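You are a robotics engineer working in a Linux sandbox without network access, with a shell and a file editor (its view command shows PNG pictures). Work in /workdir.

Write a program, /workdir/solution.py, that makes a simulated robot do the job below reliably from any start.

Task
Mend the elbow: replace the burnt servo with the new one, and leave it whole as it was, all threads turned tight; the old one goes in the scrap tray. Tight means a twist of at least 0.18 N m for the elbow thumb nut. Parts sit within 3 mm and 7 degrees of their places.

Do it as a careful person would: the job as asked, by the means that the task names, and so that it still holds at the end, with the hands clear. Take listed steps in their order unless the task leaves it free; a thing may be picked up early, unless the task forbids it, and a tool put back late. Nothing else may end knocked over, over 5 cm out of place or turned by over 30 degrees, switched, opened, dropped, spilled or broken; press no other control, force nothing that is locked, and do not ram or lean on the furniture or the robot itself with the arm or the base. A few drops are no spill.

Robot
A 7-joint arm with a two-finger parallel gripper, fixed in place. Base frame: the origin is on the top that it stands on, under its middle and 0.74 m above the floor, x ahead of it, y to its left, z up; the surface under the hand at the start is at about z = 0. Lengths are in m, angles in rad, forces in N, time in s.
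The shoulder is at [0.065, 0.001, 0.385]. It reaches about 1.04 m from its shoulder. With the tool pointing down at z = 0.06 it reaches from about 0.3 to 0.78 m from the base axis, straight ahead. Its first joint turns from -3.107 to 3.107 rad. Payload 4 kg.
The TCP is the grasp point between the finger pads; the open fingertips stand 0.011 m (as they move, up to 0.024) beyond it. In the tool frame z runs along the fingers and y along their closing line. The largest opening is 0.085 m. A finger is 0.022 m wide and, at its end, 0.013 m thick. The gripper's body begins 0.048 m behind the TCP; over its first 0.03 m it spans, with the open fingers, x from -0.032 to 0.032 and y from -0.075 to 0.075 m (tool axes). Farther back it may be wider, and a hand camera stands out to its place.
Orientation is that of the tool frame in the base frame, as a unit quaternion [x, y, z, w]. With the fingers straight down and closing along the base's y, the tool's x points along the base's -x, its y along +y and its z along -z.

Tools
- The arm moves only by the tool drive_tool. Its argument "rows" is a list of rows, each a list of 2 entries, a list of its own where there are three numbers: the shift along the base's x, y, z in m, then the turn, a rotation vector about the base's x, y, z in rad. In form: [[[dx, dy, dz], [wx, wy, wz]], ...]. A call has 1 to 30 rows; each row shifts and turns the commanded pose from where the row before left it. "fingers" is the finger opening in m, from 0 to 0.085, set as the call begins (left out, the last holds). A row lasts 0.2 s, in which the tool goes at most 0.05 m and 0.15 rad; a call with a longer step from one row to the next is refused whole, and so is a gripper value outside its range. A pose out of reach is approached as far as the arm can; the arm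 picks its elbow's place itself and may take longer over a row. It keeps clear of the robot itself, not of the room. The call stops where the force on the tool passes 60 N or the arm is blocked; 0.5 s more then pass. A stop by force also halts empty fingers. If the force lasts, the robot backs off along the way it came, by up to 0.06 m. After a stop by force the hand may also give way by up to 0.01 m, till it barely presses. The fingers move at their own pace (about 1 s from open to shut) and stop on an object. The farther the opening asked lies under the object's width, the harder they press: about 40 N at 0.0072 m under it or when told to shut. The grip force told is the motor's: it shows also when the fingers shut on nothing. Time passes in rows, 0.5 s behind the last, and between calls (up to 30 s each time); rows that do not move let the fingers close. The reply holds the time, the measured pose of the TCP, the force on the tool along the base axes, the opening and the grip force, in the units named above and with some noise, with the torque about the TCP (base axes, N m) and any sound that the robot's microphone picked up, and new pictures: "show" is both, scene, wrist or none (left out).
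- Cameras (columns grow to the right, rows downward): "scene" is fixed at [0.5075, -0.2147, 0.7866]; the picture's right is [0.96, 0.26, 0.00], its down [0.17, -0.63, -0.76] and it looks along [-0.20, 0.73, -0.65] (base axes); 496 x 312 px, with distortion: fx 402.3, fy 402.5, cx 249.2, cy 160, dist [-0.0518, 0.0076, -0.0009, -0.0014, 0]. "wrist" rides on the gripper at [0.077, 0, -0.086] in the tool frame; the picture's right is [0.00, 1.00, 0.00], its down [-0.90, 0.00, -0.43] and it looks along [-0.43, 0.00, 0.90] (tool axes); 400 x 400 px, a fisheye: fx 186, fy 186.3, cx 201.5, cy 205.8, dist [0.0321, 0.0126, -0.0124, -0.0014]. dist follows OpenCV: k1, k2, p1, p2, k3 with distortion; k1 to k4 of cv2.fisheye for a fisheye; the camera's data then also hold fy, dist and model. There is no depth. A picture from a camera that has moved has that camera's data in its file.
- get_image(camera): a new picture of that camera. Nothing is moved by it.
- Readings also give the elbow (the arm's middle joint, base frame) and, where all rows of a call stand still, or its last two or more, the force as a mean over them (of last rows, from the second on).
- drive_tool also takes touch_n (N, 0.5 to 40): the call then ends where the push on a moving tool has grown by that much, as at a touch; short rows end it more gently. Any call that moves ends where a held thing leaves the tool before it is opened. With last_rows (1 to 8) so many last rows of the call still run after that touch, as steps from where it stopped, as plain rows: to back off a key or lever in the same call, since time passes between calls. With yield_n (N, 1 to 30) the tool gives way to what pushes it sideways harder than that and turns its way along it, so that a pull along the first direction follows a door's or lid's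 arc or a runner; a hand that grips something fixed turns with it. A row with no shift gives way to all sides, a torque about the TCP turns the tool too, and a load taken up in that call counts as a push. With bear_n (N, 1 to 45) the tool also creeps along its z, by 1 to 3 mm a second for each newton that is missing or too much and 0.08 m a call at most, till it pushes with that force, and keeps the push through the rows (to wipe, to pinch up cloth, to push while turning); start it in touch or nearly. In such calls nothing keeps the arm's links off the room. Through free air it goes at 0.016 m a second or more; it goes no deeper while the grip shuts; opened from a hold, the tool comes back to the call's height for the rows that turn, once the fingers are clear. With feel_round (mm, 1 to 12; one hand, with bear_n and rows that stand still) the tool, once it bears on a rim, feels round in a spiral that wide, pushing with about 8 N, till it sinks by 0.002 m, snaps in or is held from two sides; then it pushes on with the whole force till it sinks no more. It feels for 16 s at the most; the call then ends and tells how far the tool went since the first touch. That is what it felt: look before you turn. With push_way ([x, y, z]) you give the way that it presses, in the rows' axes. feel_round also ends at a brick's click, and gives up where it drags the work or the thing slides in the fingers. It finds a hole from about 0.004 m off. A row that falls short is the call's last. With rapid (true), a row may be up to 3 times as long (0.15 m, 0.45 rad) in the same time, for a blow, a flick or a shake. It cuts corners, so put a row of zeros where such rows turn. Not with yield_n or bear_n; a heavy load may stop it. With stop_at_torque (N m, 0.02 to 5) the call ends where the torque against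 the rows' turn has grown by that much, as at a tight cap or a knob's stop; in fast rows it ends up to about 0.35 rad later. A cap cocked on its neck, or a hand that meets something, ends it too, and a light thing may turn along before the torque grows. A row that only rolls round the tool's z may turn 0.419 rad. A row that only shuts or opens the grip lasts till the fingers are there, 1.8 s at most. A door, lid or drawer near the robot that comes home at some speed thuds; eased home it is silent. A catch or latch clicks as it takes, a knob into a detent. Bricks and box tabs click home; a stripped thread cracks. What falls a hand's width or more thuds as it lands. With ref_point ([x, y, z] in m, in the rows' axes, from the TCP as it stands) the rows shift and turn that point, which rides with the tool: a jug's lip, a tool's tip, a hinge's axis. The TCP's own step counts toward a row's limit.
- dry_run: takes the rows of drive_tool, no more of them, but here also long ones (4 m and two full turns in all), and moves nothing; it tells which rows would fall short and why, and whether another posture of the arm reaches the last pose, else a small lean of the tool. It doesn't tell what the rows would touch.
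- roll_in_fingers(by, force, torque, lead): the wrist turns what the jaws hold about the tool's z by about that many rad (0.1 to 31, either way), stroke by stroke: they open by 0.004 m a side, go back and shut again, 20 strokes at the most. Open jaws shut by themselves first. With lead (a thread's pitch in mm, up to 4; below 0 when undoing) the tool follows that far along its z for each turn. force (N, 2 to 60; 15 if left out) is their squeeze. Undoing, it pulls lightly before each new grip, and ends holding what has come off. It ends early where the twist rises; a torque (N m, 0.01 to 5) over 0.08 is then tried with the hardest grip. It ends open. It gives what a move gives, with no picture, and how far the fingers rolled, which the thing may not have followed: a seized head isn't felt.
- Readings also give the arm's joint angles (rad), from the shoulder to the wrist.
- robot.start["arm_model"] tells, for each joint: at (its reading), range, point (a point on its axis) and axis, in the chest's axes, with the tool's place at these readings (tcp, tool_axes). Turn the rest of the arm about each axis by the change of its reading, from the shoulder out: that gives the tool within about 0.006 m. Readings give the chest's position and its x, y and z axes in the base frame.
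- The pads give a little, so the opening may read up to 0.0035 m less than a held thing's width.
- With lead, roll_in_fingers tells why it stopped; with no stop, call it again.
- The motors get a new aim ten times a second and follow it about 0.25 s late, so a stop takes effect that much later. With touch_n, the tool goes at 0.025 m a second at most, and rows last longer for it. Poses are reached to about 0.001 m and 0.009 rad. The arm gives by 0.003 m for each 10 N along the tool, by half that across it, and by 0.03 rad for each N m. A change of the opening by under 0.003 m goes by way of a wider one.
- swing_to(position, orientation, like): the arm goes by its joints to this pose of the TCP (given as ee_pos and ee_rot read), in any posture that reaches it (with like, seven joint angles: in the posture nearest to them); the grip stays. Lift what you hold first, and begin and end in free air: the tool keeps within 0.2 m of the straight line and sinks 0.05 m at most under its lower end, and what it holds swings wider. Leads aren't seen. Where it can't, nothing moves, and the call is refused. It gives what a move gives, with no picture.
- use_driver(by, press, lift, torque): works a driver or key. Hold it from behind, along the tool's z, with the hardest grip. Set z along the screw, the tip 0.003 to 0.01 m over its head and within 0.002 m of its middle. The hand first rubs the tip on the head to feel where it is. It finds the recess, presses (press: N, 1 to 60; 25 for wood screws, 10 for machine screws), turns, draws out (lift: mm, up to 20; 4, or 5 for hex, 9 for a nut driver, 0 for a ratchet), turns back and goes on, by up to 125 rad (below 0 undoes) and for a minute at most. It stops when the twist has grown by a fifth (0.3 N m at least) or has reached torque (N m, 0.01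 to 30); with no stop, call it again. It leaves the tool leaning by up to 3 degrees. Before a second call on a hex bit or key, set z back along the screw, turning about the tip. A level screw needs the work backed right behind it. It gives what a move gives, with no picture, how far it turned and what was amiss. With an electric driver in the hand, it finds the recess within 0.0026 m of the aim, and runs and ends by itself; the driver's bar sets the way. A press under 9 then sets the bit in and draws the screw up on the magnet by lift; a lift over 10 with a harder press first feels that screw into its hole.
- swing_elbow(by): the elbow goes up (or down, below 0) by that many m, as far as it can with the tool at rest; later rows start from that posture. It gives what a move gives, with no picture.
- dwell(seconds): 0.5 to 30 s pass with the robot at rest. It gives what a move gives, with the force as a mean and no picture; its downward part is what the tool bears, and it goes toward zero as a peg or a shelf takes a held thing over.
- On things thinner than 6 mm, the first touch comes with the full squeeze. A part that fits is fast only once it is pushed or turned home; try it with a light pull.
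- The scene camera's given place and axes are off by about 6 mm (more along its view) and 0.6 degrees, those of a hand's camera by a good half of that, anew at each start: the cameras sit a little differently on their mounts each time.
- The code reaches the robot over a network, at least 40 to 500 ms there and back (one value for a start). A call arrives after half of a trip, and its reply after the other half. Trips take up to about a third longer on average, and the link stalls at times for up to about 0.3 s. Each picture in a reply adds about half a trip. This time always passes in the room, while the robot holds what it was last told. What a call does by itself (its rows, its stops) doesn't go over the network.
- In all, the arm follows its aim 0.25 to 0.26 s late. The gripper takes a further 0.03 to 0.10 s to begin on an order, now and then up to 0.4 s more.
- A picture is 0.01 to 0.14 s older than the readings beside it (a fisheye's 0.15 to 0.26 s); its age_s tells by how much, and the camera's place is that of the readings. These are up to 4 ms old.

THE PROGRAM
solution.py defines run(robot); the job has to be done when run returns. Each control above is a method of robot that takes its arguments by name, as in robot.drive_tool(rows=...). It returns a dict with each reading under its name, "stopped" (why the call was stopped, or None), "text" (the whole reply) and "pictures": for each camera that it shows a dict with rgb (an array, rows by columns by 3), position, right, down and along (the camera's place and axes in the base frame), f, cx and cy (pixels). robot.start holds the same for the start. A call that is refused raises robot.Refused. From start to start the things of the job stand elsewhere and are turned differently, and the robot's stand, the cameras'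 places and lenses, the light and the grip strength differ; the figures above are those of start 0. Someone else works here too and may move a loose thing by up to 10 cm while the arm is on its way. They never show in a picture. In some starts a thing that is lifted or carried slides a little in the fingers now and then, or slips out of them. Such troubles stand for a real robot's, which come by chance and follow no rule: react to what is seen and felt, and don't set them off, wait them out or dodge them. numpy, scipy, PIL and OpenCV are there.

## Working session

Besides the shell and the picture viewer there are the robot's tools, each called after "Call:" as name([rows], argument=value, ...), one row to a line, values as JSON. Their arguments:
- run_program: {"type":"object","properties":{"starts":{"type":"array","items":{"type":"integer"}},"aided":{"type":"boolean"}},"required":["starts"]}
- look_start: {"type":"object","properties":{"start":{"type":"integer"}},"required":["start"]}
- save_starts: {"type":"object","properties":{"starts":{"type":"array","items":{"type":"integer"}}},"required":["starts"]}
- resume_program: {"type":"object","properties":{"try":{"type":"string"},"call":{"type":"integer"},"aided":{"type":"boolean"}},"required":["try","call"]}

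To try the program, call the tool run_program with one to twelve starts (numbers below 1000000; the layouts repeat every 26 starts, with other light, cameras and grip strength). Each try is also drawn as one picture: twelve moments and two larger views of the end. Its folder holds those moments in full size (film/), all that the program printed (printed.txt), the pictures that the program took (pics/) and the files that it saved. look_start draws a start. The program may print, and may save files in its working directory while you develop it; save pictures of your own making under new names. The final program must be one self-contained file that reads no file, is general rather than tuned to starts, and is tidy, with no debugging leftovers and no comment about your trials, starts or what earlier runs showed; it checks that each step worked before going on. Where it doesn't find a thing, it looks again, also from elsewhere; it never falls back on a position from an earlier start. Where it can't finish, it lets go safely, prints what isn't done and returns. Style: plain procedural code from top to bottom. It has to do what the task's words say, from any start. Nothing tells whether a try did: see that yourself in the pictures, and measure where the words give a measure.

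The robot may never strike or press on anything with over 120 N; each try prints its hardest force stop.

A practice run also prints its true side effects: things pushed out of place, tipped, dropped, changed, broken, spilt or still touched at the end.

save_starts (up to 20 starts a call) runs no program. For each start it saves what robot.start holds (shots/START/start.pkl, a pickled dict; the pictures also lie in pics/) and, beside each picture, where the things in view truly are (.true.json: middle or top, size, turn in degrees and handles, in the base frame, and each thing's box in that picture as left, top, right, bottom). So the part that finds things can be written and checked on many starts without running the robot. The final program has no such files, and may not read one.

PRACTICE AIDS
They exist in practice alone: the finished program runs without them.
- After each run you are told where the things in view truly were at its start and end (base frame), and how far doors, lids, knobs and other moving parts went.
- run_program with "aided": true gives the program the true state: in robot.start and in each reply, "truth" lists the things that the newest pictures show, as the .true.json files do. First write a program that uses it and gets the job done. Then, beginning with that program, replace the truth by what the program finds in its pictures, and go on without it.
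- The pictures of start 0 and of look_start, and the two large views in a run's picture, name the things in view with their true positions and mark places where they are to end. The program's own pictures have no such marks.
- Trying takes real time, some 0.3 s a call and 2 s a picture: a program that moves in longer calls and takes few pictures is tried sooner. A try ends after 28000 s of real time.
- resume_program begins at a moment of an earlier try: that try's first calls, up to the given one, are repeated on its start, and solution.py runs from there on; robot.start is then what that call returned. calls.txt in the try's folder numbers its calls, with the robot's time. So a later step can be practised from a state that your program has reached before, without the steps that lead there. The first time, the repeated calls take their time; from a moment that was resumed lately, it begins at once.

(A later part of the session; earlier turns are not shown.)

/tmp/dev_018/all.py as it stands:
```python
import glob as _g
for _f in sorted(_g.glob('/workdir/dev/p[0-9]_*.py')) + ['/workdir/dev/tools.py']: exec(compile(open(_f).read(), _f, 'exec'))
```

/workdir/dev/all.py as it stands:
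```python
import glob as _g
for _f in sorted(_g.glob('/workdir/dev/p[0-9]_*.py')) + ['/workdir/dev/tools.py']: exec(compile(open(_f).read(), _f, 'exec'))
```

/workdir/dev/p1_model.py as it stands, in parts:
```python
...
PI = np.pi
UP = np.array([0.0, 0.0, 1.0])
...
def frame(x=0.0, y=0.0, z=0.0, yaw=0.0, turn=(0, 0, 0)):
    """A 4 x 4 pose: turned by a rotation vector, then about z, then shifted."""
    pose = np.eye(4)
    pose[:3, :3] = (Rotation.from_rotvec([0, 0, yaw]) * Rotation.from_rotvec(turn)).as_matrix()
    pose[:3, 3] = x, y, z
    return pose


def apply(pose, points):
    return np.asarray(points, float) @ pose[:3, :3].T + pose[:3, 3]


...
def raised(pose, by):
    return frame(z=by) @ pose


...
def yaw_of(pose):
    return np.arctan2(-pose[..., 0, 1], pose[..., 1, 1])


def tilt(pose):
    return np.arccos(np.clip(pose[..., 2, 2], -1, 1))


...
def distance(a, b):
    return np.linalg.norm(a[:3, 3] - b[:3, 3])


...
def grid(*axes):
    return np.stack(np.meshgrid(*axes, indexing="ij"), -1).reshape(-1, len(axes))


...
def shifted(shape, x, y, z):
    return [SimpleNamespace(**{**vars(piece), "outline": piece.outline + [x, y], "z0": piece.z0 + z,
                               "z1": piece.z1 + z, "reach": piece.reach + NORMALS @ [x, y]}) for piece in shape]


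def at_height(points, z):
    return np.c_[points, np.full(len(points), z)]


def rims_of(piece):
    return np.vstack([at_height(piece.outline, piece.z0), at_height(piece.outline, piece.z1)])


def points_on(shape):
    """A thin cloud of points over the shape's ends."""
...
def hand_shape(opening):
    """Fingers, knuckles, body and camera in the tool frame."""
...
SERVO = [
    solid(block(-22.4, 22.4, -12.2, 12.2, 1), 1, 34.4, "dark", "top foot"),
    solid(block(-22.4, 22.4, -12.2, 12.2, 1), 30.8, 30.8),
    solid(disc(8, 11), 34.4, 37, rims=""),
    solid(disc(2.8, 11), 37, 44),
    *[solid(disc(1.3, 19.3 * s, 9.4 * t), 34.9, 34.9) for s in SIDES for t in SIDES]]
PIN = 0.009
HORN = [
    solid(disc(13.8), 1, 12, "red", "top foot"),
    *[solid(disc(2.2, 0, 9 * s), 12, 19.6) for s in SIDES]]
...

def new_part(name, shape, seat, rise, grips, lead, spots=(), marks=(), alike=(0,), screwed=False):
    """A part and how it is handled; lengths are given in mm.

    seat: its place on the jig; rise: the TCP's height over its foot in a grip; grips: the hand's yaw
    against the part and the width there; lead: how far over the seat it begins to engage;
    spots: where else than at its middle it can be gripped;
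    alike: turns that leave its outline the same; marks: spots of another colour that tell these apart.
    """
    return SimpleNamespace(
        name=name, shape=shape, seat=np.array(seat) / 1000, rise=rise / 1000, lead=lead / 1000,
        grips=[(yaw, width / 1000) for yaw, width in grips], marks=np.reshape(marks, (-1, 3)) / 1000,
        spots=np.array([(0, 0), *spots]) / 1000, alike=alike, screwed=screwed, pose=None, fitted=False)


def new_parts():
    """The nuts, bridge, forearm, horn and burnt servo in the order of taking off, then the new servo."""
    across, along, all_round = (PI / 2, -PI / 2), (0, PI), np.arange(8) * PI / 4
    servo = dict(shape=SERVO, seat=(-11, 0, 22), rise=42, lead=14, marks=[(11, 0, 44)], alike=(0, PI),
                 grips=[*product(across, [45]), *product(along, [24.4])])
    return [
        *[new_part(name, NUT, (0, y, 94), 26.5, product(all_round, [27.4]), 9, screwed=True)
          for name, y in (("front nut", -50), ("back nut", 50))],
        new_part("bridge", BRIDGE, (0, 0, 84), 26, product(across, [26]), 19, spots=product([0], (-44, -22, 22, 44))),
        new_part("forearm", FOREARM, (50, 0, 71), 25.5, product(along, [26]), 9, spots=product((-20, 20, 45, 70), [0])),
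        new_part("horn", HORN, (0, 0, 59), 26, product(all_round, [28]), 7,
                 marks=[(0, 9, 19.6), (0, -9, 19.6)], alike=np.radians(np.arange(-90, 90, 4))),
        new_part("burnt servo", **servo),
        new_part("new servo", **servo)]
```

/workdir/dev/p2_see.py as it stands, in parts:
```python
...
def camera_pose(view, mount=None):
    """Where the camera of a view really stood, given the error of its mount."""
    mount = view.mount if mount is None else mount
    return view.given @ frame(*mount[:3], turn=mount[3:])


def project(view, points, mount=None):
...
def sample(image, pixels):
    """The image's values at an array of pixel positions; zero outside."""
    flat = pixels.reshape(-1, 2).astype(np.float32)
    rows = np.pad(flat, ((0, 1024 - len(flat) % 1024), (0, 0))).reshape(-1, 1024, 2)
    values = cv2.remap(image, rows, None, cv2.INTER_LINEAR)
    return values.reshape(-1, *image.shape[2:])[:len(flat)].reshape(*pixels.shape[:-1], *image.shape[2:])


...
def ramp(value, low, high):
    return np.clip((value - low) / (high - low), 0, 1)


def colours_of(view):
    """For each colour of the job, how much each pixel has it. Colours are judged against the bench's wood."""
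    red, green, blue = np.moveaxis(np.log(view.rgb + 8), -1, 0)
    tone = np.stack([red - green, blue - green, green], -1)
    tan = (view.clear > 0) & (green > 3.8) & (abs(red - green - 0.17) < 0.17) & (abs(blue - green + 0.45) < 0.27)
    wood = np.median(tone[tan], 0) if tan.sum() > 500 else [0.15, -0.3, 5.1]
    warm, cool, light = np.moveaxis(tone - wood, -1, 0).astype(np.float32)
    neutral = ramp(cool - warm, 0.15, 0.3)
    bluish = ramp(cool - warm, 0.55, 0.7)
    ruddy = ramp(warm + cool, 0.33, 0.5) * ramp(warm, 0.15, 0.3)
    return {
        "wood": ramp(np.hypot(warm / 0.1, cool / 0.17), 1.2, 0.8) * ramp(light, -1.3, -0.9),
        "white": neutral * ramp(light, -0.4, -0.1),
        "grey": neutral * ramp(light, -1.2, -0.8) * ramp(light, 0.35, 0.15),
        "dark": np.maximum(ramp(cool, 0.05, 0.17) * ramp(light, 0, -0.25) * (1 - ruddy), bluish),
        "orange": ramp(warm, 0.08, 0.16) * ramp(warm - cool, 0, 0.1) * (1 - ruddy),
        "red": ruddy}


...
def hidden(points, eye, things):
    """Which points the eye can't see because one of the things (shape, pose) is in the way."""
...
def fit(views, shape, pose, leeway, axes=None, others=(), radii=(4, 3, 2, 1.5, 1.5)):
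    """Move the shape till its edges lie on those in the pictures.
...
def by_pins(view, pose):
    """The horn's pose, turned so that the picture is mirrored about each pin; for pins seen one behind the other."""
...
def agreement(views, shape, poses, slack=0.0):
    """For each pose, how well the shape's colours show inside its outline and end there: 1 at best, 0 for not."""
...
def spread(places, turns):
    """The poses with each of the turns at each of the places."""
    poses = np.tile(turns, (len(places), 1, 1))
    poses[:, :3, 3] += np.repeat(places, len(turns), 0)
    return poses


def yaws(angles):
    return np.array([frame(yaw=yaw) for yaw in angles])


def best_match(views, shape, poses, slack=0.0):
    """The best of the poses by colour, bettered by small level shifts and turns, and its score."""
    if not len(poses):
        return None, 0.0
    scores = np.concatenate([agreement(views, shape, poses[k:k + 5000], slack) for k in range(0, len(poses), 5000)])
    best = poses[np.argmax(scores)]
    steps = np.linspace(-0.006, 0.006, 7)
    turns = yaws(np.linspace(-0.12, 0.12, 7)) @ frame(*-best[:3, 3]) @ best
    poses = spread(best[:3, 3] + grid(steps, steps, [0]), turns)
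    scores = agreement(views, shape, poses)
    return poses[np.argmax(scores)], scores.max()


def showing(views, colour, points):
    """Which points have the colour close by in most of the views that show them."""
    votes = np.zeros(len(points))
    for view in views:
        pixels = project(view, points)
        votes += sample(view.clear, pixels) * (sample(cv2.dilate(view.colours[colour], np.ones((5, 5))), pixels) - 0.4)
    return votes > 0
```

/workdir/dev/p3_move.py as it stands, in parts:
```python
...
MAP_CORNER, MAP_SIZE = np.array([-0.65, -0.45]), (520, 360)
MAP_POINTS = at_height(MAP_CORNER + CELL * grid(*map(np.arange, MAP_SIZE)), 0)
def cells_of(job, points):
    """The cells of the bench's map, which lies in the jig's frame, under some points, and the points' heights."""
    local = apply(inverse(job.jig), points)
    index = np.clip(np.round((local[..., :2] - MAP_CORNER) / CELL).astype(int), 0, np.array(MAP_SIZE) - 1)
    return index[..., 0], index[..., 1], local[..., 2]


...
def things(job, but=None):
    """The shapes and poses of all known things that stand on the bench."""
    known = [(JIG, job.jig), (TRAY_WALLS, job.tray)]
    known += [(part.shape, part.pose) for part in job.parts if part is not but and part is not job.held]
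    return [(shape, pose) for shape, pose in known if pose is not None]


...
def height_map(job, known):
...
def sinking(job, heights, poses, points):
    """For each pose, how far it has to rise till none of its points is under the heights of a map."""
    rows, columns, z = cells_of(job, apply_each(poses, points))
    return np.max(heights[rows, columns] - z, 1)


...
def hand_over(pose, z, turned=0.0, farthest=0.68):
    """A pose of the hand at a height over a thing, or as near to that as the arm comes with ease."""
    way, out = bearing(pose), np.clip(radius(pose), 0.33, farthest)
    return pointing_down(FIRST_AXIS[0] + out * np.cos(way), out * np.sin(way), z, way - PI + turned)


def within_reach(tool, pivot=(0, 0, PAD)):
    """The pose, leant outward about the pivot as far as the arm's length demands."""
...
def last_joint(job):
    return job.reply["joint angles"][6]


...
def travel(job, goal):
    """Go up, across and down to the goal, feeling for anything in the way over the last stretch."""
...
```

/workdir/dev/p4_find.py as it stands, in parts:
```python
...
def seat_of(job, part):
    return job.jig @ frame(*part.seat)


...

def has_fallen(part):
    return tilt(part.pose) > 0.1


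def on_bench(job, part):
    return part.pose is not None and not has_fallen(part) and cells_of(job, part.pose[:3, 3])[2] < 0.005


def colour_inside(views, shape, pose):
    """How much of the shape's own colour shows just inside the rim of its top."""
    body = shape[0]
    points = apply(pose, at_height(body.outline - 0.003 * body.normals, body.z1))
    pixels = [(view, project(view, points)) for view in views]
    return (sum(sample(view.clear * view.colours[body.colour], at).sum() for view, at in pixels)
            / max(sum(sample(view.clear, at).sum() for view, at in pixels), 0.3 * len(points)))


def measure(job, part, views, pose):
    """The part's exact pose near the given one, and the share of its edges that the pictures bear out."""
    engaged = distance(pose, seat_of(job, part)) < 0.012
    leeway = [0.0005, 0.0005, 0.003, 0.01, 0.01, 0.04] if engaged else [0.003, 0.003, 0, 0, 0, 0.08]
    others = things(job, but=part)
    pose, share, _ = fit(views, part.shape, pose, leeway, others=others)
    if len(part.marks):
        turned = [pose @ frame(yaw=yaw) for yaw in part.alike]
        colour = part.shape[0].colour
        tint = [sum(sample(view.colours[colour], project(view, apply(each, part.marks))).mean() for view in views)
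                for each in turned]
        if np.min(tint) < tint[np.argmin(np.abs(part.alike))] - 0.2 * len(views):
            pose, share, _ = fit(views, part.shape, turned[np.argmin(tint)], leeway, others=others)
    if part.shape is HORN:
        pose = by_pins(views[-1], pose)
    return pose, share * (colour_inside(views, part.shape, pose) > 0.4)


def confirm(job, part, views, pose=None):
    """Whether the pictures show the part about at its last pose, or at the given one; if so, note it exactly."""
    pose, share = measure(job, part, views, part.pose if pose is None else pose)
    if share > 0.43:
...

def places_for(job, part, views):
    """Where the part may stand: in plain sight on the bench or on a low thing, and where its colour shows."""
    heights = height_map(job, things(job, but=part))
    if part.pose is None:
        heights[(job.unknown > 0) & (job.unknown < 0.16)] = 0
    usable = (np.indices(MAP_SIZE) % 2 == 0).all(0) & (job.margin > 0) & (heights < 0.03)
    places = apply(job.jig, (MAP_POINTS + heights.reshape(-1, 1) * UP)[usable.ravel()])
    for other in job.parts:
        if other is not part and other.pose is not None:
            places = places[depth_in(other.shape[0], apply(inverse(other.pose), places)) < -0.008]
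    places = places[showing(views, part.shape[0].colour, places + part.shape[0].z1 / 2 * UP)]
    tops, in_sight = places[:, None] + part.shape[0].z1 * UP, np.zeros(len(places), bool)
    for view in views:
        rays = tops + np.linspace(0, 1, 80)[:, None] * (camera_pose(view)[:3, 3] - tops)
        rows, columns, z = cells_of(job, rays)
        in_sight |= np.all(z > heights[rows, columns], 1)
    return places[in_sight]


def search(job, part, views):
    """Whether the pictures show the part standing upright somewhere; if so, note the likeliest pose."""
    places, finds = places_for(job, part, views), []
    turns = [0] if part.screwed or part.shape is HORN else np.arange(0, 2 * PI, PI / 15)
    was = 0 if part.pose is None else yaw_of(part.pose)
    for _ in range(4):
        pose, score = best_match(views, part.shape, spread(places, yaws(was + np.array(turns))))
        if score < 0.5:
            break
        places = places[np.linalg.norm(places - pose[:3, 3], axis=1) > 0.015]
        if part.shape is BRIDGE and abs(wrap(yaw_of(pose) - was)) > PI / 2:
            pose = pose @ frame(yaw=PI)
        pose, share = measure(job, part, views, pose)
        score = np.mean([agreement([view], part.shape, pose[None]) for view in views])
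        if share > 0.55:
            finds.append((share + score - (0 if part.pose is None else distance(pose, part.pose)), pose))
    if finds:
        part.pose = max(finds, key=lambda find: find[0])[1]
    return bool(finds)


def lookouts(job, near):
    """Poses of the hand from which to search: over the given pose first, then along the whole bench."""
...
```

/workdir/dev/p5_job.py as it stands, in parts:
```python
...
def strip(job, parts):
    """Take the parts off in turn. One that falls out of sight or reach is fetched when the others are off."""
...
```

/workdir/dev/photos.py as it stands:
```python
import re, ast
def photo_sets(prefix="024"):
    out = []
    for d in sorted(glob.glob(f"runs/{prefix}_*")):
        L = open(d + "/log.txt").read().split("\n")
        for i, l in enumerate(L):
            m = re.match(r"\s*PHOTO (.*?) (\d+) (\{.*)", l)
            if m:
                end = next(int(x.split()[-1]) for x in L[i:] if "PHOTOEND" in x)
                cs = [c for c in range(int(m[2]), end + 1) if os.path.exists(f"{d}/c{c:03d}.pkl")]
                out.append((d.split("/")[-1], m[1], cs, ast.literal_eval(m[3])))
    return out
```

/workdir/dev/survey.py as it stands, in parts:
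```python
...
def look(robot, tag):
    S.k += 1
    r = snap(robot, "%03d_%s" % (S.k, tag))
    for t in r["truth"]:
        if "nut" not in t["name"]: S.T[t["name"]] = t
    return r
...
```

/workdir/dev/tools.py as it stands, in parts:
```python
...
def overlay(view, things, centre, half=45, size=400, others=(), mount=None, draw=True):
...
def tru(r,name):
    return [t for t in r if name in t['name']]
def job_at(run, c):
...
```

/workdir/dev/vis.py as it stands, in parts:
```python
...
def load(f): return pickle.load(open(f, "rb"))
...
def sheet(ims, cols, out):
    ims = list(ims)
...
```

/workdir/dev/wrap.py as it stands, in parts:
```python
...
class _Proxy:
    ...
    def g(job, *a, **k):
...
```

View /workdir/pics/t.png

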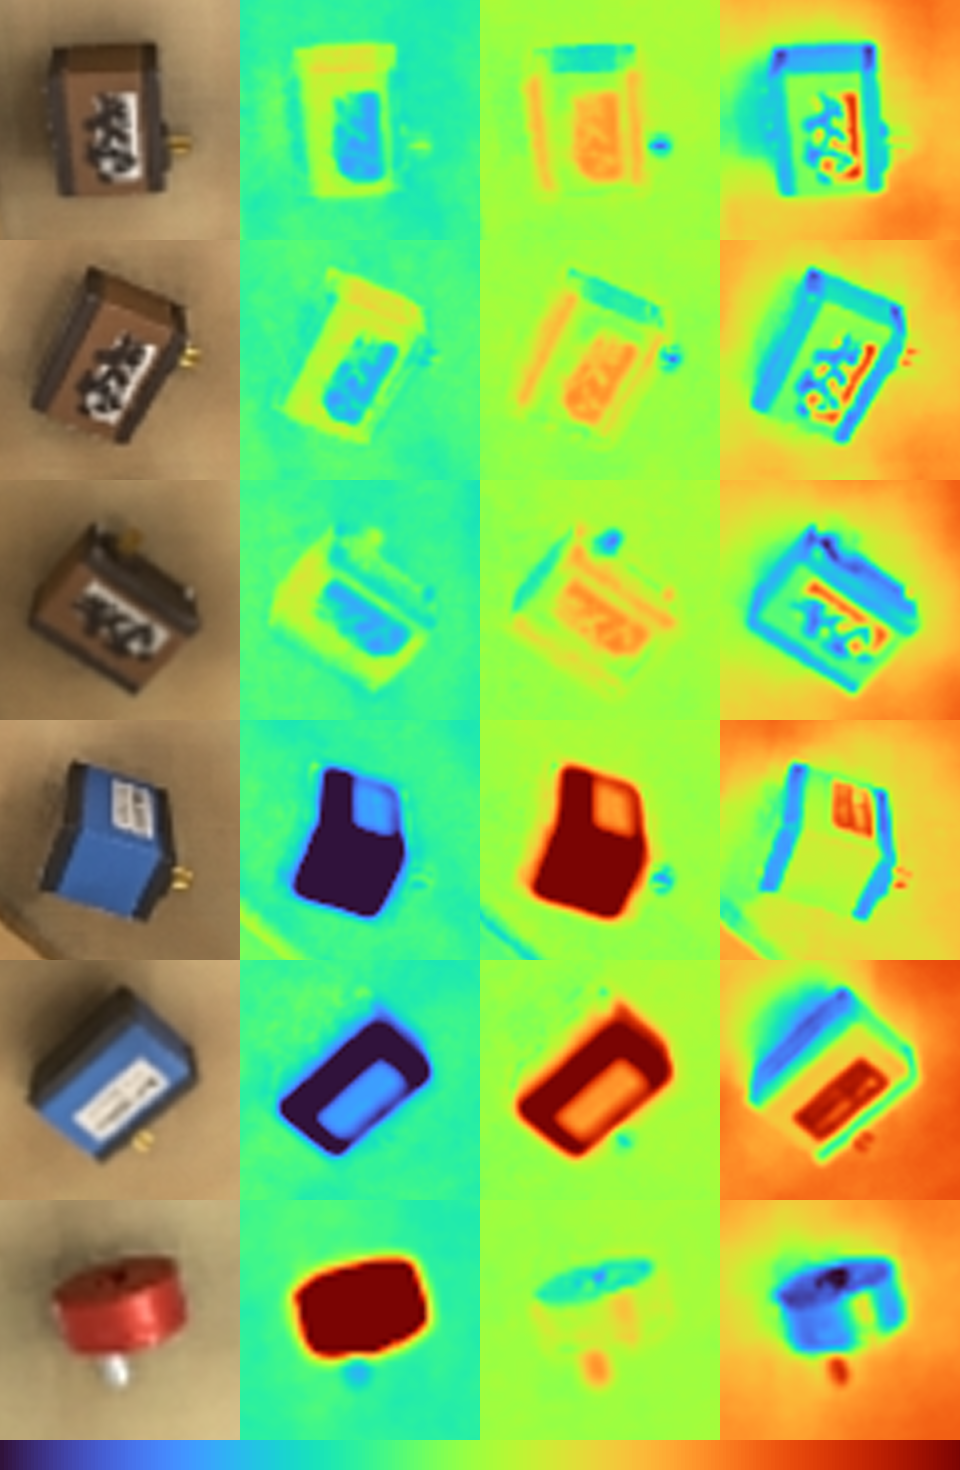

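```bash
cd /workdir && rm -rf /tmp/dev_024 && cp -r dev /tmp/dev_024 && cat > /tmp/ed.py <<'EOF'
import re
def sub(f, old, new, count=1):
    p = f"/workdir/dev/{f}"; s = open(p).read()
    assert s.count(old) >= 1, (f, old[:60]); assert count != 1 or s.count(old) == 1, (f, "many", old[:60])
    open(p, "w").write(s.replace(old, new))
def func(f, name, new):
    """replace a top-level def"""
    p = f"/workdir/dev/{f}"; s = open(p).read()
    m = re.search(rf"^def {name}\(.*?(?=\n\n\n|\n*\Z)", s, re.S | re.M); assert m, name
    s = s[:m.start()] + new.strip("\n") + s[m.end():]
    open(p, "w").write(re.sub(r"\n{4,}", "\n\n\n", s))
EOF
cp /tmp/ed.py dev/ed.py
cat > /tmp/e1.py <<'EOF'
exec(open('/workdir/dev/ed.py').read())
sub("p1_model.py", '''PIN = 0.009
HORN''', '''BURNT_SERVO = [SimpleNamespace(**{**vars(SERVO[0]), "colour": "scorched"}), *SERVO[1:]]
PIN = 0.009
HORN''')
sub("p1_model.py", 'def new_part(name, shape, seat, rise, grips, lead, spots=(), marks=(), alike=(0,), screwed=False):',
 'def new_part(name, shape, seat, rise, grips, lead, spots=(), marks=(), metal="steel", alike=(0,), screwed=False):')
sub("p1_model.py", '''    alike: turns that leave its outline the same; marks: spots of another colour that tell these apart.
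    """
    return SimpleNamespace(
        name=name, shape=shape, seat=np.array(seat) / 1000, rise=rise / 1000, lead=lead / 1000,
        grips=[(yaw, width / 1000) for yaw, width in grips], marks=np.reshape(marks, (-1, 3)) / 1000,
        spots=np.array([(0, 0), *spots]) / 1000, alike=alike, screwed=screwed, pose=None, fitted=False)''',
'''    alike: turns that leave its outline the same; marks: the tips of its metal pins, which tell these apart.
    """
    body = np.vstack([rims_of(piece) for piece in shape if piece.colour])
    return SimpleNamespace(
        name=name, shape=shape, middle=(body.min(0) + body.max(0)) / 2, size=np.ptp(body, axis=0),
        seat=np.array(seat) / 1000, rise=rise / 1000, lead=lead / 1000, spots=np.array([(0, 0), *spots]) / 1000,
        grips=[(yaw, width / 1000) for yaw, width in grips], marks=np.reshape(marks, (-1, 3)) / 1000,
        metal=metal, alike=alike, screwed=screwed, pose=None, fitted=False)''')
sub("p1_model.py", '''    servo = dict(shape=SERVO, seat=(-11, 0, 22), rise=42, lead=14, marks=[(11, 0, 44)], alike=(0, PI),''',
'''    servo = dict(seat=(-11, 0, 22), rise=42, lead=14, marks=[(11, 0, 44)], metal="brass", alike=(0, PI),''')
sub("p1_model.py", '''9, spots=product((-20, 20, 45, 70), [0])),''', '''9,
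                 spots=product((-20, 20, 45, 70), [0]), marks=[(-50, 0, 23)]),''')
sub("p1_model.py", '''        new_part("burnt servo", **servo),
        new_part("new servo", **servo)]''', '''        new_part("burnt servo", BURNT_SERVO, **servo),
        new_part("new servo", SERVO, **servo)]''')

sub("p2_see.py", '''    return {
        "wood"''', '''    dark = np.maximum(ramp(cool, 0.05, 0.17) * ramp(light, 0, -0.25) * (1 - ruddy), bluish)
    return {
        "wood"''')
sub("p2_see.py", '''        "dark": np.maximum(ramp(cool, 0.05, 0.17) * ramp(light, 0, -0.25) * (1 - ruddy), bluish),
''', '''        "dark": dark,
        "scorched": np.maximum(dark, ramp(abs(warm - 0.17), 0.13, 0.08) * ramp(light, -0.1, -0.3)),
        "steel": neutral,
        "brass": ramp(cool, -0.05, -0.18) * ramp(warm, 0.17, 0.1),
''')
func("p2_see.py", "best_match", '''
def best_match(views, shape, poses, slack=0.0):
    """The best of the poses by colour, bettered by small level shifts and turns, and its score."""
    if not len(poses):
        return None, 0.0
    scores = np.concatenate([agreement(views, shape, poses[k:k + 5000], slack) for k in range(0, len(poses), 5000)])
    best = poses[np.argmax(scores)]
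    steps = np.linspace(-0.006, 0.006, 7)
    turns = yaws(np.linspace(-0.12, 0.12, 7)) @ frame(*-best[:3, 3]) @ best
    poses = spread(best[:3, 3] + grid(steps, steps, [0]), turns)
    scores = agreement(views, shape, poses)
    return poses[np.argmax(scores)], scores.max()


def climb(views, shape, poses):
    """Better each pose's agreement by ever smaller shifts and turns in all directions; the best come first."""
    random, size = np.random.default_rng(0), np.ptp(shape[0].outline, axis=0).max()
    for step in np.geomspace(0.012, 0.001, 14):
        trials = np.repeat(poses[:, None], 70, 1)
        shifts, turns = random.normal(0, step, (2, len(poses), 69, 3)) * random.random((2, len(poses), 69, 1))
        turns = Rotation.from_rotvec(turns.reshape(-1, 3) * max(2 / size, 30)).as_matrix().reshape(-1, 69, 3, 3)
        trials[:, 1:, :3, :3] = turns @ trials[:, 1:, :3, :3]
        trials[:, 1:, :3, 3] += shifts
        scores = agreement(views, shape, trials.reshape(-1, 4, 4)).reshape(-1, 70)
        poses = trials[np.arange(len(poses)), np.argmax(scores, 1)]
    return poses[np.argsort(-scores.max(1))]
''')

func("p4_find.py", "has_fallen", '''
def has_fallen(part):
    return part.pose is not None and tilt(part.pose) > 0.1


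def middle_of(part):
    return apply(part.pose, part.middle)
''')
sub("p4_find.py", "at_height(body.outline - 0.003 * body.normals, body.z1))", "at_height(body.outline - 0.003 * body.normals, body.z1 - 0.002))")
func("p4_find.py", "measure", '''
def measure(job, part, views, pose):
    """The part's exact pose near the given one, and the share of its edges that the pictures bear out."""
    others, colour = things(job, but=part), part.shape[0].colour
    if tilt(pose) > 0.1:
        leeway = [0.003, 0.003, 0.001, 0.03, 0.03, 0.08]
        pose, share, _ = fit(views, part.shape, pose, leeway, frame(*apply(pose, part.middle)), others)
        return pose, share * (colour_inside(views, part.shape, pose) > 0.4)
    engaged = distance(pose, seat_of(job, part)) < 0.012
    leeway = [0.0005, 0.0005, 0.003, 0.01, 0.01, 0.04] if engaged else [0.003, 0.003, 0, 0, 0, 0.08]
    pose, share, _ = fit(views, part.shape, pose, leeway, others=others)
    if len(part.alike) > 1:
        turned = [pose @ frame(yaw=yaw) for yaw in part.alike]
        tint = [sum(sample(view.colours[colour], project(view, apply(each, part.marks))).mean() for view in views)
                for each in turned]
        if np.min(tint) < tint[np.argmin(np.abs(part.alike))] - 0.2 * len(views):
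            pose, share, _ = fit(views, part.shape, turned[np.argmin(tint)], leeway, others=others)
    if part.shape is HORN:
        pose = by_pins(views[-1], pose)
    return pose, share * (colour_inside(views, part.shape, pose) > 0.4)
''')
func("p4_find.py", "places_for", '''
def places_for(job, part, views, highest):
    """Where the part may lie: in plain sight on the bench or on a thing up to some height, where its colour shows."""
    heights = height_map(job, things(job, but=part))
    if part.pose is None:
        heights[(job.unknown > 0) & (job.unknown < 0.16)] = 0
    usable = (np.indices(MAP_SIZE) % 2 == 0).all(0) & (job.margin > 0) & (heights < highest)
    places = apply(job.jig, (MAP_POINTS + heights.reshape(-1, 1) * UP)[usable.ravel()])
    for other in job.parts:
        both_dark = {part.shape[0].colour, other.shape[0].colour} <= {"dark", "scorched"}
        if both_dark and other is not part and other.pose is not None:
            places = places[np.linalg.norm(places - middle_of(other), axis=1) > 0.5 * other.size[0] + 0.008]
    places = places[showing(views, part.shape[0].colour, places + part.middle[2] * UP)]
    tops, in_sight = places[:, None] + part.shape[0].z1 * UP, np.zeros(len(places), bool)
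    for view in views:
        rays = tops + np.linspace(0, 1, 80)[:, None] * (camera_pose(view)[:3, 3] - tops)
        rows, columns, z = cells_of(job, rays)
        in_sight |= np.all(z > heights[rows, columns], 1)
    return places[in_sight]
''')
sub("p4_find.py", "places, finds = places_for(job, part, views), []", "places, finds = places_for(job, part, views, 0.03), []")
func("p4_find.py", "find", '''
def centred(part):
    return shifted(part.shape, *-part.middle)


def postures(part, count):
    """Poses of the part's middle as it lies on any of its sides, turned to some count of directions."""
    sides = [frame(z=part.size[2] / 2)]
    sides += [frame(z=part.size[1 - k] / 2, turn=PI / 2 * np.eye(3)[k]) for k in (0, 1) if part.size[1 - k] < 0.06]
    return np.concatenate([yaws(np.arange(count) * PI / count) @ side for side in sides])


def glimpse(job, part, view, ruled_out):
    """The pose of the part's middle that best explains a picture, whichever way up it lies, or None."""
    places = places_for(job, part, [view], 0.098)
    for place in ruled_out:
        places = places[np.linalg.norm(places[:, :2] - place[:2], axis=1) > 0.025]
    pose, score = best_match([view], centred(part), spread(places, postures(part, 6 if part.size.max() < 0.06 else 18)))
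    return pose if score > 0.45 else None


def look_round(job, place):
    """Pictures of a place from three sides, from as close as the things there allow."""
    heights, views = cv2.dilate(height_map(job, things(job)), np.ones((13, 13))), []
    for turned in np.sign(last_joint(job) + 1e-6) * np.array([2.1, 0, -2.1]):
        tool = hand_over(frame(*place), place[2] + 0.11, turned, farthest=0.72) @ frame(0.04)
        tool = raised(tool, max(sinking(job, heights, tool[None], points_on(hand_shape(0.085)))[0] + 0.025, 0))
        if travel(job, tool):
            views.append(look(job))
    return views


def marks_seen(views, part, pose):
    """Above 0 if metal shows where the part's pins would be seen at this pose, below 0 if none does."""
    points, total = apply(pose, part.marks - 0.002 * UP), 0
    for view in views if len(points) else []:
        pixels = project(view, points)
        seen = sample(view.clear, pixels) * ~hidden(points, camera_pose(view)[:3, 3], [(part.shape[:1], pose)])
        total += np.mean(seen * (sample(cv2.dilate(view.colours[part.metal], np.ones((2, 2))), pixels) - 0.3))
    return total / len(views)


def pose_from(job, part, views, guess):
    """The part's pose, whichever way up it lies, from pictures taken round a guess; None if it isn't there."""
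    others, results = things(job, but=part), []
    heights = cv2.erode(height_map(job, others), np.ones((3, 3)))
    seeds = frame(*guess[:2, 3], guess[2, 3] - part.size.min() / 2, yaw_of(guess)) @ postures(part, 4)
    for middle, turn in product(climb(views, centred(part), np.array([guess, guess, *seeds]))[:4],
                                PI * np.eye(4, 3)):
        pose = middle @ frame(turn=turn) @ frame(*-part.middle)
        pose = max((pose @ frame(yaw=yaw) for yaw in part.alike if abs(yaw) < 2), key=lambda pose: marks_seen(views, part, pose))
        pose, share, _ = fit(views, part.shape, pose, [0.003] * 3 + [0.1] * 3, middle, others)
        sunk = sinking(job, heights, pose[None], np.vstack([rims_of(piece) for piece in part.shape]))[0]
        colours = agreement(views, part.shape, pose[None])[0]
        score = share + colours + 0.5 * marks_seen(views, part, pose) - min(40 * abs(sunk), 0.3) - 0.01 * tilt(pose)
        results.append((score, share, colours, sunk, pose))
    job.debug = results
    _, share, colours, sunk, pose = max(results, key=lambda result: result[0])
    if share < 0.5 or colours < 0.4:
        return None
    if tilt(pose) > 0.1:
        return pose
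    level = frame(*pose[:3, 3], yaw_of(pose))
    sunk = sinking(job, heights, level[None], points_on(part.shape))[0]
    return measure(job, part, views, raised(level, sunk if abs(sunk) < 0.003 else 0))[0]


def find(job, part):
    """Find a part that is not where it was thought to be, and see how it lies."""
    was, ruled_out = part.pose, []
    for tool in lookouts(job, job.jig if was is None else was):
        if not travel(job, tool):
            continue
        view = look(job)
        fell_back = was is not None and distance(was, seat_of(job, part)) < 0.06
        if fell_back and confirm(job, part, [view], seat_of(job, part), 0.6):
            return
        while len(ruled_out) < 8 and (guess := glimpse(job, part, view, ruled_out)) is not None:
            part.pose = guess @ frame(*-part.middle)
            views = look_round(job, guess[:3, 3])
            part.pose = pose_from(job, part, views, guess) if views else None
            if part.pose is not None:
                return
            part.pose = was
            ruled_out.append(guess[:3, 3])
    part.pose = None
    raise RuntimeError(f"the {part.name} is nowhere to be seen")
''')
func("p4_find.py", "confirm", '''
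def confirm(job, part, views, pose=None, least=0.43):
    """Whether the pictures show the part about at its last pose, or at the given one; if so, note it exactly."""
    pose, share = measure(job, part, views, part.pose if pose is None else pose)
    if share > least:
        part.pose = pose
    return share > least
''')
EOF
python3 /tmp/e1.py && cat > /tmp/b.py <<'EOF'
exec(open('dev/all.py').read()); exec(open('dev/photos.py').read())
S = photo_sets()
for run, key, cs in (("023_start133", "forearm", [212, 215, 221]), ("023_start140", "new servo", [175, 181]), ("023_start144", "new servo", [168, 171]), ("024_start150", "burnt servo", [364, 367, 369, 371])):
    allc = [int(f[-7:-4]) for f in sorted(glob.glob(f"runs/{run}/c*.pkl"))]; cs = [c for c in allc if c >= cs[0]][:4]
    S.append((run, key, [cs[0], cs[0], cs[2], cs[3]], tru(load(f"runs/{run}/c{cs[0]:03d}.pkl")['truth'], key)[0]))
ks = [int(a) for a in sys.argv[1:]] or range(len(S)); ims = []
for k in ks:
    run, name, cs, t = S[k]
    job, r, v0 = job_at(run, cs[0]); part = next(p for p in job.parts if p.name == name)
    views = [job_at(run, c)[2] for c in cs[1:]]; t0 = time.time()
    ruled = []
    while (g := glimpse(job, part, v0, ruled)) is not None and np.linalg.norm(g[:2, 3] - t['centre'][:2]) > 0.03 and len(ruled) < 4: ruled.append(g[:3, 3])
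    t1 = time.time()
    if g is None: print(k, name, "NO GLIMPSE", len(ruled)); g = frame(*t['centre'])
    gs = agreement([v0], centred(part), g[None])[0]
    pose = pose_from(job, part, views, g); R = sorted(job.debug, key=lambda r: -r[0]); p = R[0][4] if pose is None else pose
    rival = next((r for r in R if p[:3, 2] @ r[4][:3, 2] < 0.8), R[-1])
    box = {"nut": (0,0,.0075), "servo": (0,0,.022), "horn": (0,0,.01), "forearm": (.015,0,.012), "bridge": (0,0,.005)}[name.split()[-1]]
    print(k, name.ljust(11), "false", len(ruled), "gl %.2f" % gs, np.round((g[:3, 3] - t['centre']) * 1000), "OK" if pose is not None else "NONE", "tilt %.0f/%d" % (np.degrees(tilt(p)), t['tilt']), "err", np.round((apply(p, box) - t['centre']) * 1000, 1), "score %.2f share %.2f col %.2f sunk %.1f" % (*R[0][:3], R[0][3] * 1000), "rival %.2f" % rival[0], "%.1fs %.1fs" % (t1 - t0, time.time() - t1))
    half = 90 if name in ('bridge', 'forearm') else 35
    ims += [overlay(v, [(part.shape, p)], t['centre'], half, 240) for v in (views + views)[:3]]
sheet(ims, 6)
EOF
python3 /tmp/b.py
```

```text
0 front nut   false 0 gl 0.92 [-2. -3. -1.] OK tilt 88/90 err [-3.2 -1.6  0.1] score 1.44 share 0.75 col 0.73 sunk -0.5 rival 1.42 0.9s 1.5s
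1 back nut    false 0 gl 0.85 [-2. -4. -1.] OK tilt 90/90 err [-0.2 -0.4  0.2] score 1.48 share 0.83 col 0.71 sunk -0.9 rival 1.36 0.1s 1.8s
2 bridge      false 0 gl 1.00 [-5. -3. -9.] OK tilt 84/97 err [ 0.2 -1.   0.2] score 1.73 share 0.93 col 0.84 sunk -0.5 rival 1.71 0.4s 2.0s
3 forearm     false 0 gl 0.82 [-3.  2. -6.] OK tilt 0/0 err [-0.1 -0.6 -0.5] score 2.28 share 0.95 col 0.99 sunk -0.1 rival 1.63 0.2s 2.7s
4 horn        false 0 gl 0.80 [ 2. -1. -0.] OK tilt 82/82 err [ 0.4 -1.2  0.3] score 1.90 share 0.83 col 0.86 sunk 0.4 rival 1.51 0.1s 3.1s
5 front nut   false 0 gl 0.80 [ 1. -2. -1.] OK tilt 92/90 err [0.1 0.3 0.9] score 1.39 share 0.66 col 0.79 sunk -1.3 rival 1.23 0.1s 1.0s
6 back nut    false 0 gl 0.91 [-0. -0. -1.] OK tilt 91/90 err [0.4 0.4 0.1] score 1.55 share 0.82 col 0.77 sunk -0.6 rival 1.48 0.1s 1.2s
7 bridge      false 0 gl 1.00 [-1. -1. -0.] OK tilt 0/180 err [ 0.3  0.7 -0.1] score 1.92 share 0.97 col 0.98 sunk 0.7 rival 1.89 0.4s 2.3s
8 forearm     false 0 gl 1.00 [-0. -0. -6.] OK tilt 0/0 err [ 0.  -0.2 -0.7] score 2.20 share 0.90 col 0.99 sunk -0.5 rival 1.54 0.3s 3.0s
9 horn        false 0 gl 0.88 [2. 2. 4.] OK tilt 13/0 err [ 0.6  1.  -0.7] score 1.32 share 0.60 col 0.94 sunk 2.6 rival 1.30 0.2s 4.2s
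10 burnt servo false 0 gl 0.87 [-2.  5. 10.] NONE tilt 74/90 err [ 0.4 -0.7  3.7] score 1.00 share 0.45 col 0.53 sunk 2.0 rival 0.86 0.2s 2.5s
11 new servo   false 0 gl 0.99 [-2.  3. -1.] OK tilt 90/90 err [-0.3 -0.2 -0.6] score 1.63 share 0.66 col 0.65 sunk 0.2 rival 0.97 0.2s 2.5s
12 front nut   false 0 gl 0.87 [-2. -4. -0.] OK tilt 89/90 err [-0.8 -0.4 -0. ] score 1.55 share 0.93 col 0.65 sunk -0.4 rival 1.40 0.1s 1.7s
13 forearm     false 0 gl 0.66 [-2. -3. -7.] OK tilt 171/171 err [-0.8  0.  -0. ] score 1.88 share 0.92 col 1.00 sunk -0.2 rival 1.72 0.1s 1.6s
14 horn        false 0 gl 0.95 [-4.  2.  5.] OK tilt 148/147 err [-1.5 -0.2  0.4] score 1.78 share 0.91 col 0.95 sunk -0.1 rival 1.50 0.1s 3.6s
15 burnt servo false 0 gl 0.75 [ 2.  4. 10.] NONE tilt 75/90 err [-0.5 -1.4  4.9] score 1.28 share 0.49 col 0.75 sunk 1.0 rival 1.10 0.2s 2.2s
16 new servo   false 0 gl 0.98 [-2.  3.  0.] NONE tilt 159/90 err [-5.6  0.8 -5. ] score 0.81 share 0.40 col 0.75 sunk 18.4 rival 0.75 0.2s 2.6s
17 front nut   false 0 gl 0.89 [ 1. -0. -0.] NONE tilt 86/90 err [-0.6  1.7 18.7] score 0.90 share 0.42 col 0.79 sunk -18.9 rival 0.76 0.1s 1.8s
18 bridge      false 0 gl 0.98 [ 1. -1. -0.] OK tilt 0/180 err [ 0.4 -0.4  0. ] score 1.94 share 0.97 col 1.00 sunk 0.6 rival 1.92 0.2s 1.7s
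19 forearm     false 0 gl 0.87 [-0.  1. -1.] OK tilt 174/175 err [ 0.7 -0.9  2.1] score 1.91 share 0.98 col 1.00 sunk -1.0 rival 1.83 0.2s 1.5s
20 burnt servo false 0 gl 0.79 [-0.  3. 10.] NONE tilt 139/90 err [-8.5  0.4  1.1] score 0.87 share 0.49 col 0.73 sunk 6.7 rival 0.84 0.2s 2.2s
21 forearm     false 0 gl 0.94 [-3.  2. -4.] OK tilt 177/140 err [-0.5  4.7  1.1] score 1.71 share 0.78 col 0.98 sunk -0.4 rival 1.64 0.3s 2.4s
22 new servo   false 0 gl 0.97 [-3. -2. -1.] OK tilt 77/90 err [-1.4  5.  -1.5] score 1.66 share 0.68 col 0.88 sunk 5.6 rival 0.81 0.1s 2.0s
23 new servo   false 0 gl 0.88 [-11.   7.  10.] OK tilt 75/90 err [-2.4 10.3  4.2] score 1.14 share 0.57 col 0.74 sunk -0.3 rival 1.07 0.2s 2.3s
24 burnt servo false 1 gl 0.69 [17.  9. 10.] OK tilt 114/90 err [-1.7  1.  -3.5] score 0.94 share 0.67 col 0.61 sunk 6.8 rival 0.92 0.4s 2.5s
```

```bash
cd /workdir && python3 /tmp/b.py 9 10 15 16 17 20 21 22 23 24 >/dev/null
```

```text
(no output)
```

View /workdir/pics/t.png

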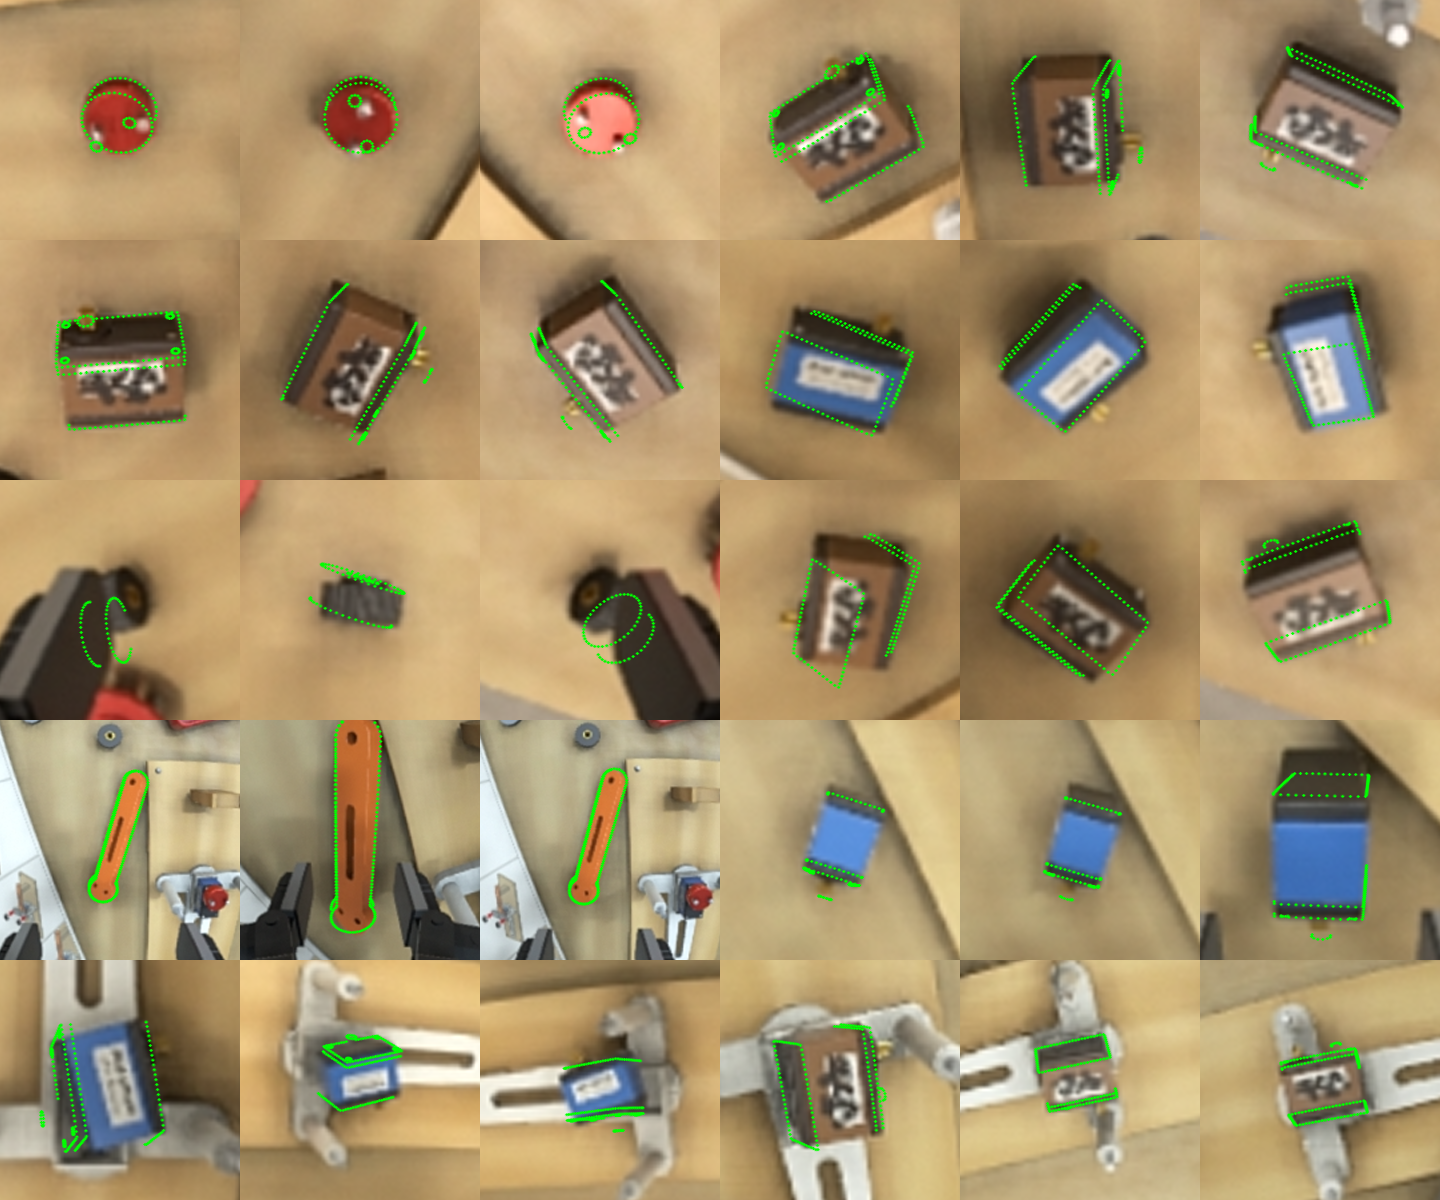

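```bash
cd /workdir && cat > /tmp/e1.py <<'EOF'
exec(open('/workdir/dev/ed.py').read())
func("p2_see.py", "climb", "")
sub("p2_see.py", "dark = np.maximum(ramp(cool, 0.05, 0.17) * ramp(light, 0, -0.25) * (1 - ruddy), bluish)",
 "black = ramp(light, -0.8, -1.05) * ramp(warm, 0.2, 0.1)\n    dark = np.max([ramp(cool, 0.05, 0.17) * ramp(light, 0, -0.25) * (1 - ruddy), black, bluish], 0)")
func("p4_find.py", "look_round", '''
def look_round(job, place):
    """Pictures of a place from three sides, from as close as the things there allow."""
    heights, views = cv2.dilate(height_map(job, things(job)), np.ones((13, 13))), []
    for turned in np.sign(last_joint(job) + 1e-6) * np.array([2.1, 0, -2.1]):
        tool = within_reach(hand_over(frame(*place), place[2] + 0.11, turned, 1) @ frame(0.04), (-0.04, 0, 0.11))
        tool = raised(tool, max(sinking(job, heights, tool[None], points_on(hand_shape(0.085)))[0] + 0.025, 0))
        if travel(job, tool):
            views.append(look(job))
    return views


def climb(job, part, views, middles, heights=None):
    """Better poses of the part's middle by ever smaller shifts and turns; given a map of heights, lying flat on it."""
    random, shape, count = np.random.default_rng(0), centred(part), len(middles)
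    for step in np.geomspace(0.012, 0.001, 14):
        shifts, turns = random.normal(0, step, (2, count, 70, 3)) * random.random((2, count, 70, 1))
        turns *= max(2 / part.size.max(), 30) * (np.ones(3) if heights is None else UP)
        trials = np.repeat(middles, 70, 0)
        trials[:, :3, :3] = Rotation.from_rotvec(turns.reshape(-1, 3)).as_matrix() @ trials[:, :3, :3]
        trials[:, :3, 3] += shifts.reshape(-1, 3)
        trials[::70] = middles
        if heights is not None:
            trials[:, 2, 3] += sinking(job, heights, trials, points_on(shape))
        scores = agreement(views, shape, trials, -0.001).reshape(count, 70)
        middles = trials[70 * np.arange(count) + np.argmax(scores, 1)]
    return middles[np.argsort(-scores.max(1))]
''')
func("p4_find.py", "pose_from", '''
def pose_from(job, part, views, guess):
    """The part's pose, whichever way up it lies, from pictures taken round a guess; None if it isn't there."""
    others, body, results = things(job, but=part), np.vstack([rims_of(piece) for piece in part.shape]), []
    heights = cv2.erode(height_map(job, others) * (job.unknown == 0), np.ones((3, 3)))
    seeds = frame(*guess[:2, 3], guess[2, 3] - part.size.min() / 2, yaw_of(guess)) @ postures(part, 4)
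    flat = [climb(job, part, views, side, heights)[0] for side in np.split(seeds, len(seeds) // 4)]
    for middle, flip in product([*flat, *climb(job, part, views, seeds)[:3]], PI * np.eye(4, 3)):
        turned = [middle @ frame(turn=flip) @ frame(*-part.middle) @ frame(yaw=yaw) for yaw in part.alike]
        pose = max(turned, key=lambda pose: marks_seen(views, part, pose))
        pose, share, _ = fit(views, part.shape, pose, [0.003, 0.003, 0.002, 0.05, 0.05, 0.1], frame(*middle[:3, 3]), others)
        colours, sunk = agreement(views, part.shape, pose[None], -0.001)[0], sinking(job, heights, pose[None], body)[0]
        score = share + colours + 0.5 * marks_seen(views, part, pose) - min(40 * abs(sunk), 0.3) - 0.02 * tilt(pose)
        results.append((score + 0.1 * (abs(pose[2, :3]).max() > 0.995), share, colours, sunk, pose))
    job.debug = results
    _, share, colours, sunk, pose = max(results, key=lambda result: result[0])
    if share < 0.5 or colours < 0.4:
        return None
    if tilt(pose) > 0.1:
        return pose
    level = frame(*pose[:3, 3], yaw_of(pose))
    sunk = sinking(job, heights, level[None], body)[0]
    return measure(job, part, views, raised(level, sunk if abs(sunk) < 0.003 else 0))[0]
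''')
EOF
python3 /tmp/e1.py; python3 /tmp/b.py
```

```text
0 front nut   false 0 gl 0.95 [-2. -3. -1.] OK tilt 90/90 err [ 0.3 -1.   0.1] score 1.66 share 0.75 col 0.87 sunk -0.6 rival 1.65 0.7s 2.3s
1 back nut    false 0 gl 0.90 [-1. -2. -1.] OK tilt 90/90 err [-0.2 -0.3  0.1] score 1.81 share 0.84 col 0.94 sunk -0.8 rival 1.69 0.2s 2.7s
2 bridge      false 0 gl 1.00 [-5. -3. -9.] OK tilt 85/97 err [ 0.2 -0.9  0.1] score 1.68 share 0.91 col 0.81 sunk -0.3 rival 1.66 0.3s 3.6s
3 forearm     false 0 gl 0.82 [-3.  2. -6.] OK tilt 0/0 err [-0.1 -0.6 -0.5] score 2.38 share 0.95 col 0.99 sunk -0.2 rival 1.70 0.3s 4.6s
4 horn        false 0 gl 0.80 [ 2. -1. -0.] OK tilt 83/82 err [ 0.5 -1.2  0.4] score 1.70 share 0.81 col 0.71 sunk 0.2 rival 1.26 0.1s 6.4s
5 front nut   false 0 gl 0.80 [ 1. -2. -1.] OK tilt 89/90 err [-0.3  0.2  0.1] score 1.46 share 0.62 col 0.80 sunk -0.7 rival 1.42 0.1s 2.4s
6 back nut    false 0 gl 0.92 [-0. -0. -1.] OK tilt 90/90 err [0.5 0.4 0. ] score 1.82 share 0.83 col 0.95 sunk -0.7 rival 1.76 0.1s 2.5s
7 bridge      false 0 gl 1.00 [-1. -1. -0.] OK tilt 0/180 err [ 0.3  0.7 -0.1] score 1.93 share 0.97 col 0.90 sunk 0.8 rival 1.87 0.2s 4.1s
8 forearm     false 0 gl 1.00 [-0. -0. -6.] OK tilt 0/0 err [ 0.  -0.2 -0.7] score 2.31 share 0.90 col 1.00 sunk -0.4 rival 1.61 0.3s 4.1s
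9 horn        false 0 gl 0.88 [2. 2. 4.] OK tilt 0/0 err [ 0.4  0.3 -0.9] score 1.83 share 0.87 col 0.82 sunk -0.1 rival 1.36 0.1s 5.8s
10 burnt servo false 0 gl 0.87 [-2.  5. 10.] OK tilt 91/90 err [ 0.5 -0.2  0.1] score 1.71 share 0.67 col 0.77 sunk 0.2 rival 1.30 0.3s 3.9s
11 new servo   false 0 gl 0.99 [-2.  3. -1.] OK tilt 90/90 err [-0.2  0.1 -1.3] score 1.87 share 0.70 col 0.79 sunk 0.9 rival 1.45 0.1s 3.7s
12 front nut   false 0 gl 0.89 [-2. -2. -0.] OK tilt 90/90 err [-0.8 -0.3 -0.1] score 1.89 share 0.93 col 0.90 sunk -0.3 rival 1.78 0.1s 2.2s
13 forearm     false 0 gl 0.66 [-2. -3. -7.] OK tilt 171/171 err [-0.9 -0.1 -0.3] score 1.83 share 0.92 col 0.97 sunk -0.2 rival 1.70 0.1s 2.5s
14 horn        false 0 gl 0.95 [-4.  2.  5.] OK tilt 148/147 err [-1.5 -0.3  0.5] score 1.68 share 0.94 col 0.95 sunk 3.5 rival 1.50 0.1s 5.9s
15 burnt servo false 0 gl 0.73 [ 2.  4. 10.] OK tilt 91/90 err [-0.6 -0.1  0.2] score 1.66 share 0.65 col 0.75 sunk 0.7 rival 1.31 0.2s 4.0s
16 new servo   false 0 gl 0.98 [-2.  3.  0.] OK tilt 92/90 err [ 0.4 -0.7  0.4] score 1.72 share 0.63 col 0.86 sunk 0.3 rival 1.43 0.2s 4.3s
17 front nut   false 0 gl 0.89 [ 1. -0. -0.] OK tilt 91/90 err [0.9 0.6 0.3] score 1.66 share 0.80 col 0.83 sunk -0.6 rival 1.66 0.1s 2.6s
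18 bridge      false 0 gl 0.98 [ 1. -1. -0.] OK tilt 0/180 err [ 0.4 -0.4  0. ] score 1.99 share 0.95 col 0.95 sunk 0.4 rival 1.95 0.2s 2.0s
19 forearm     false 0 gl 0.87 [-0.  1. -1.] OK tilt 175/175 err [ 0.5 -0.8  1.2] score 1.96 share 0.98 col 0.98 sunk -1.1 rival 1.91 0.2s 2.6s
20 burnt servo false 0 gl 0.79 [-0.  3. 10.] OK tilt 90/90 err [0.2 0.3 0.1] score 1.69 share 0.62 col 0.82 sunk 0.2 rival 1.31 0.2s 3.4s
21 forearm     false 0 gl 0.94 [-3.  2. -4.] OK tilt 175/140 err [-0.6  4.8 -1. ] score 1.73 share 0.75 col 0.96 sunk -0.5 rival 1.67 0.2s 4.0s
22 new servo   false 0 gl 0.97 [-3. -2. -1.] OK tilt 90/90 err [-0.3  0.5 -1.2] score 1.60 share 0.74 col 0.63 sunk 0.6 rival 1.31 0.2s 6.1s
23 new servo   false 0 gl 0.82 [ 3.  9. 10.] OK tilt 86/90 err [-0.9  0.1  1. ] score 1.39 share 0.50 col 0.55 sunk 1.3 rival 1.00 0.1s 3.5s
24 burnt servo false 2 gl 0.69 [17.  9. 10.] OK tilt 85/90 err [-0.5 10.4  1.1] score 0.85 share 0.55 col 0.42 sunk -1.1 rival 0.84 0.6s 3.9s
```

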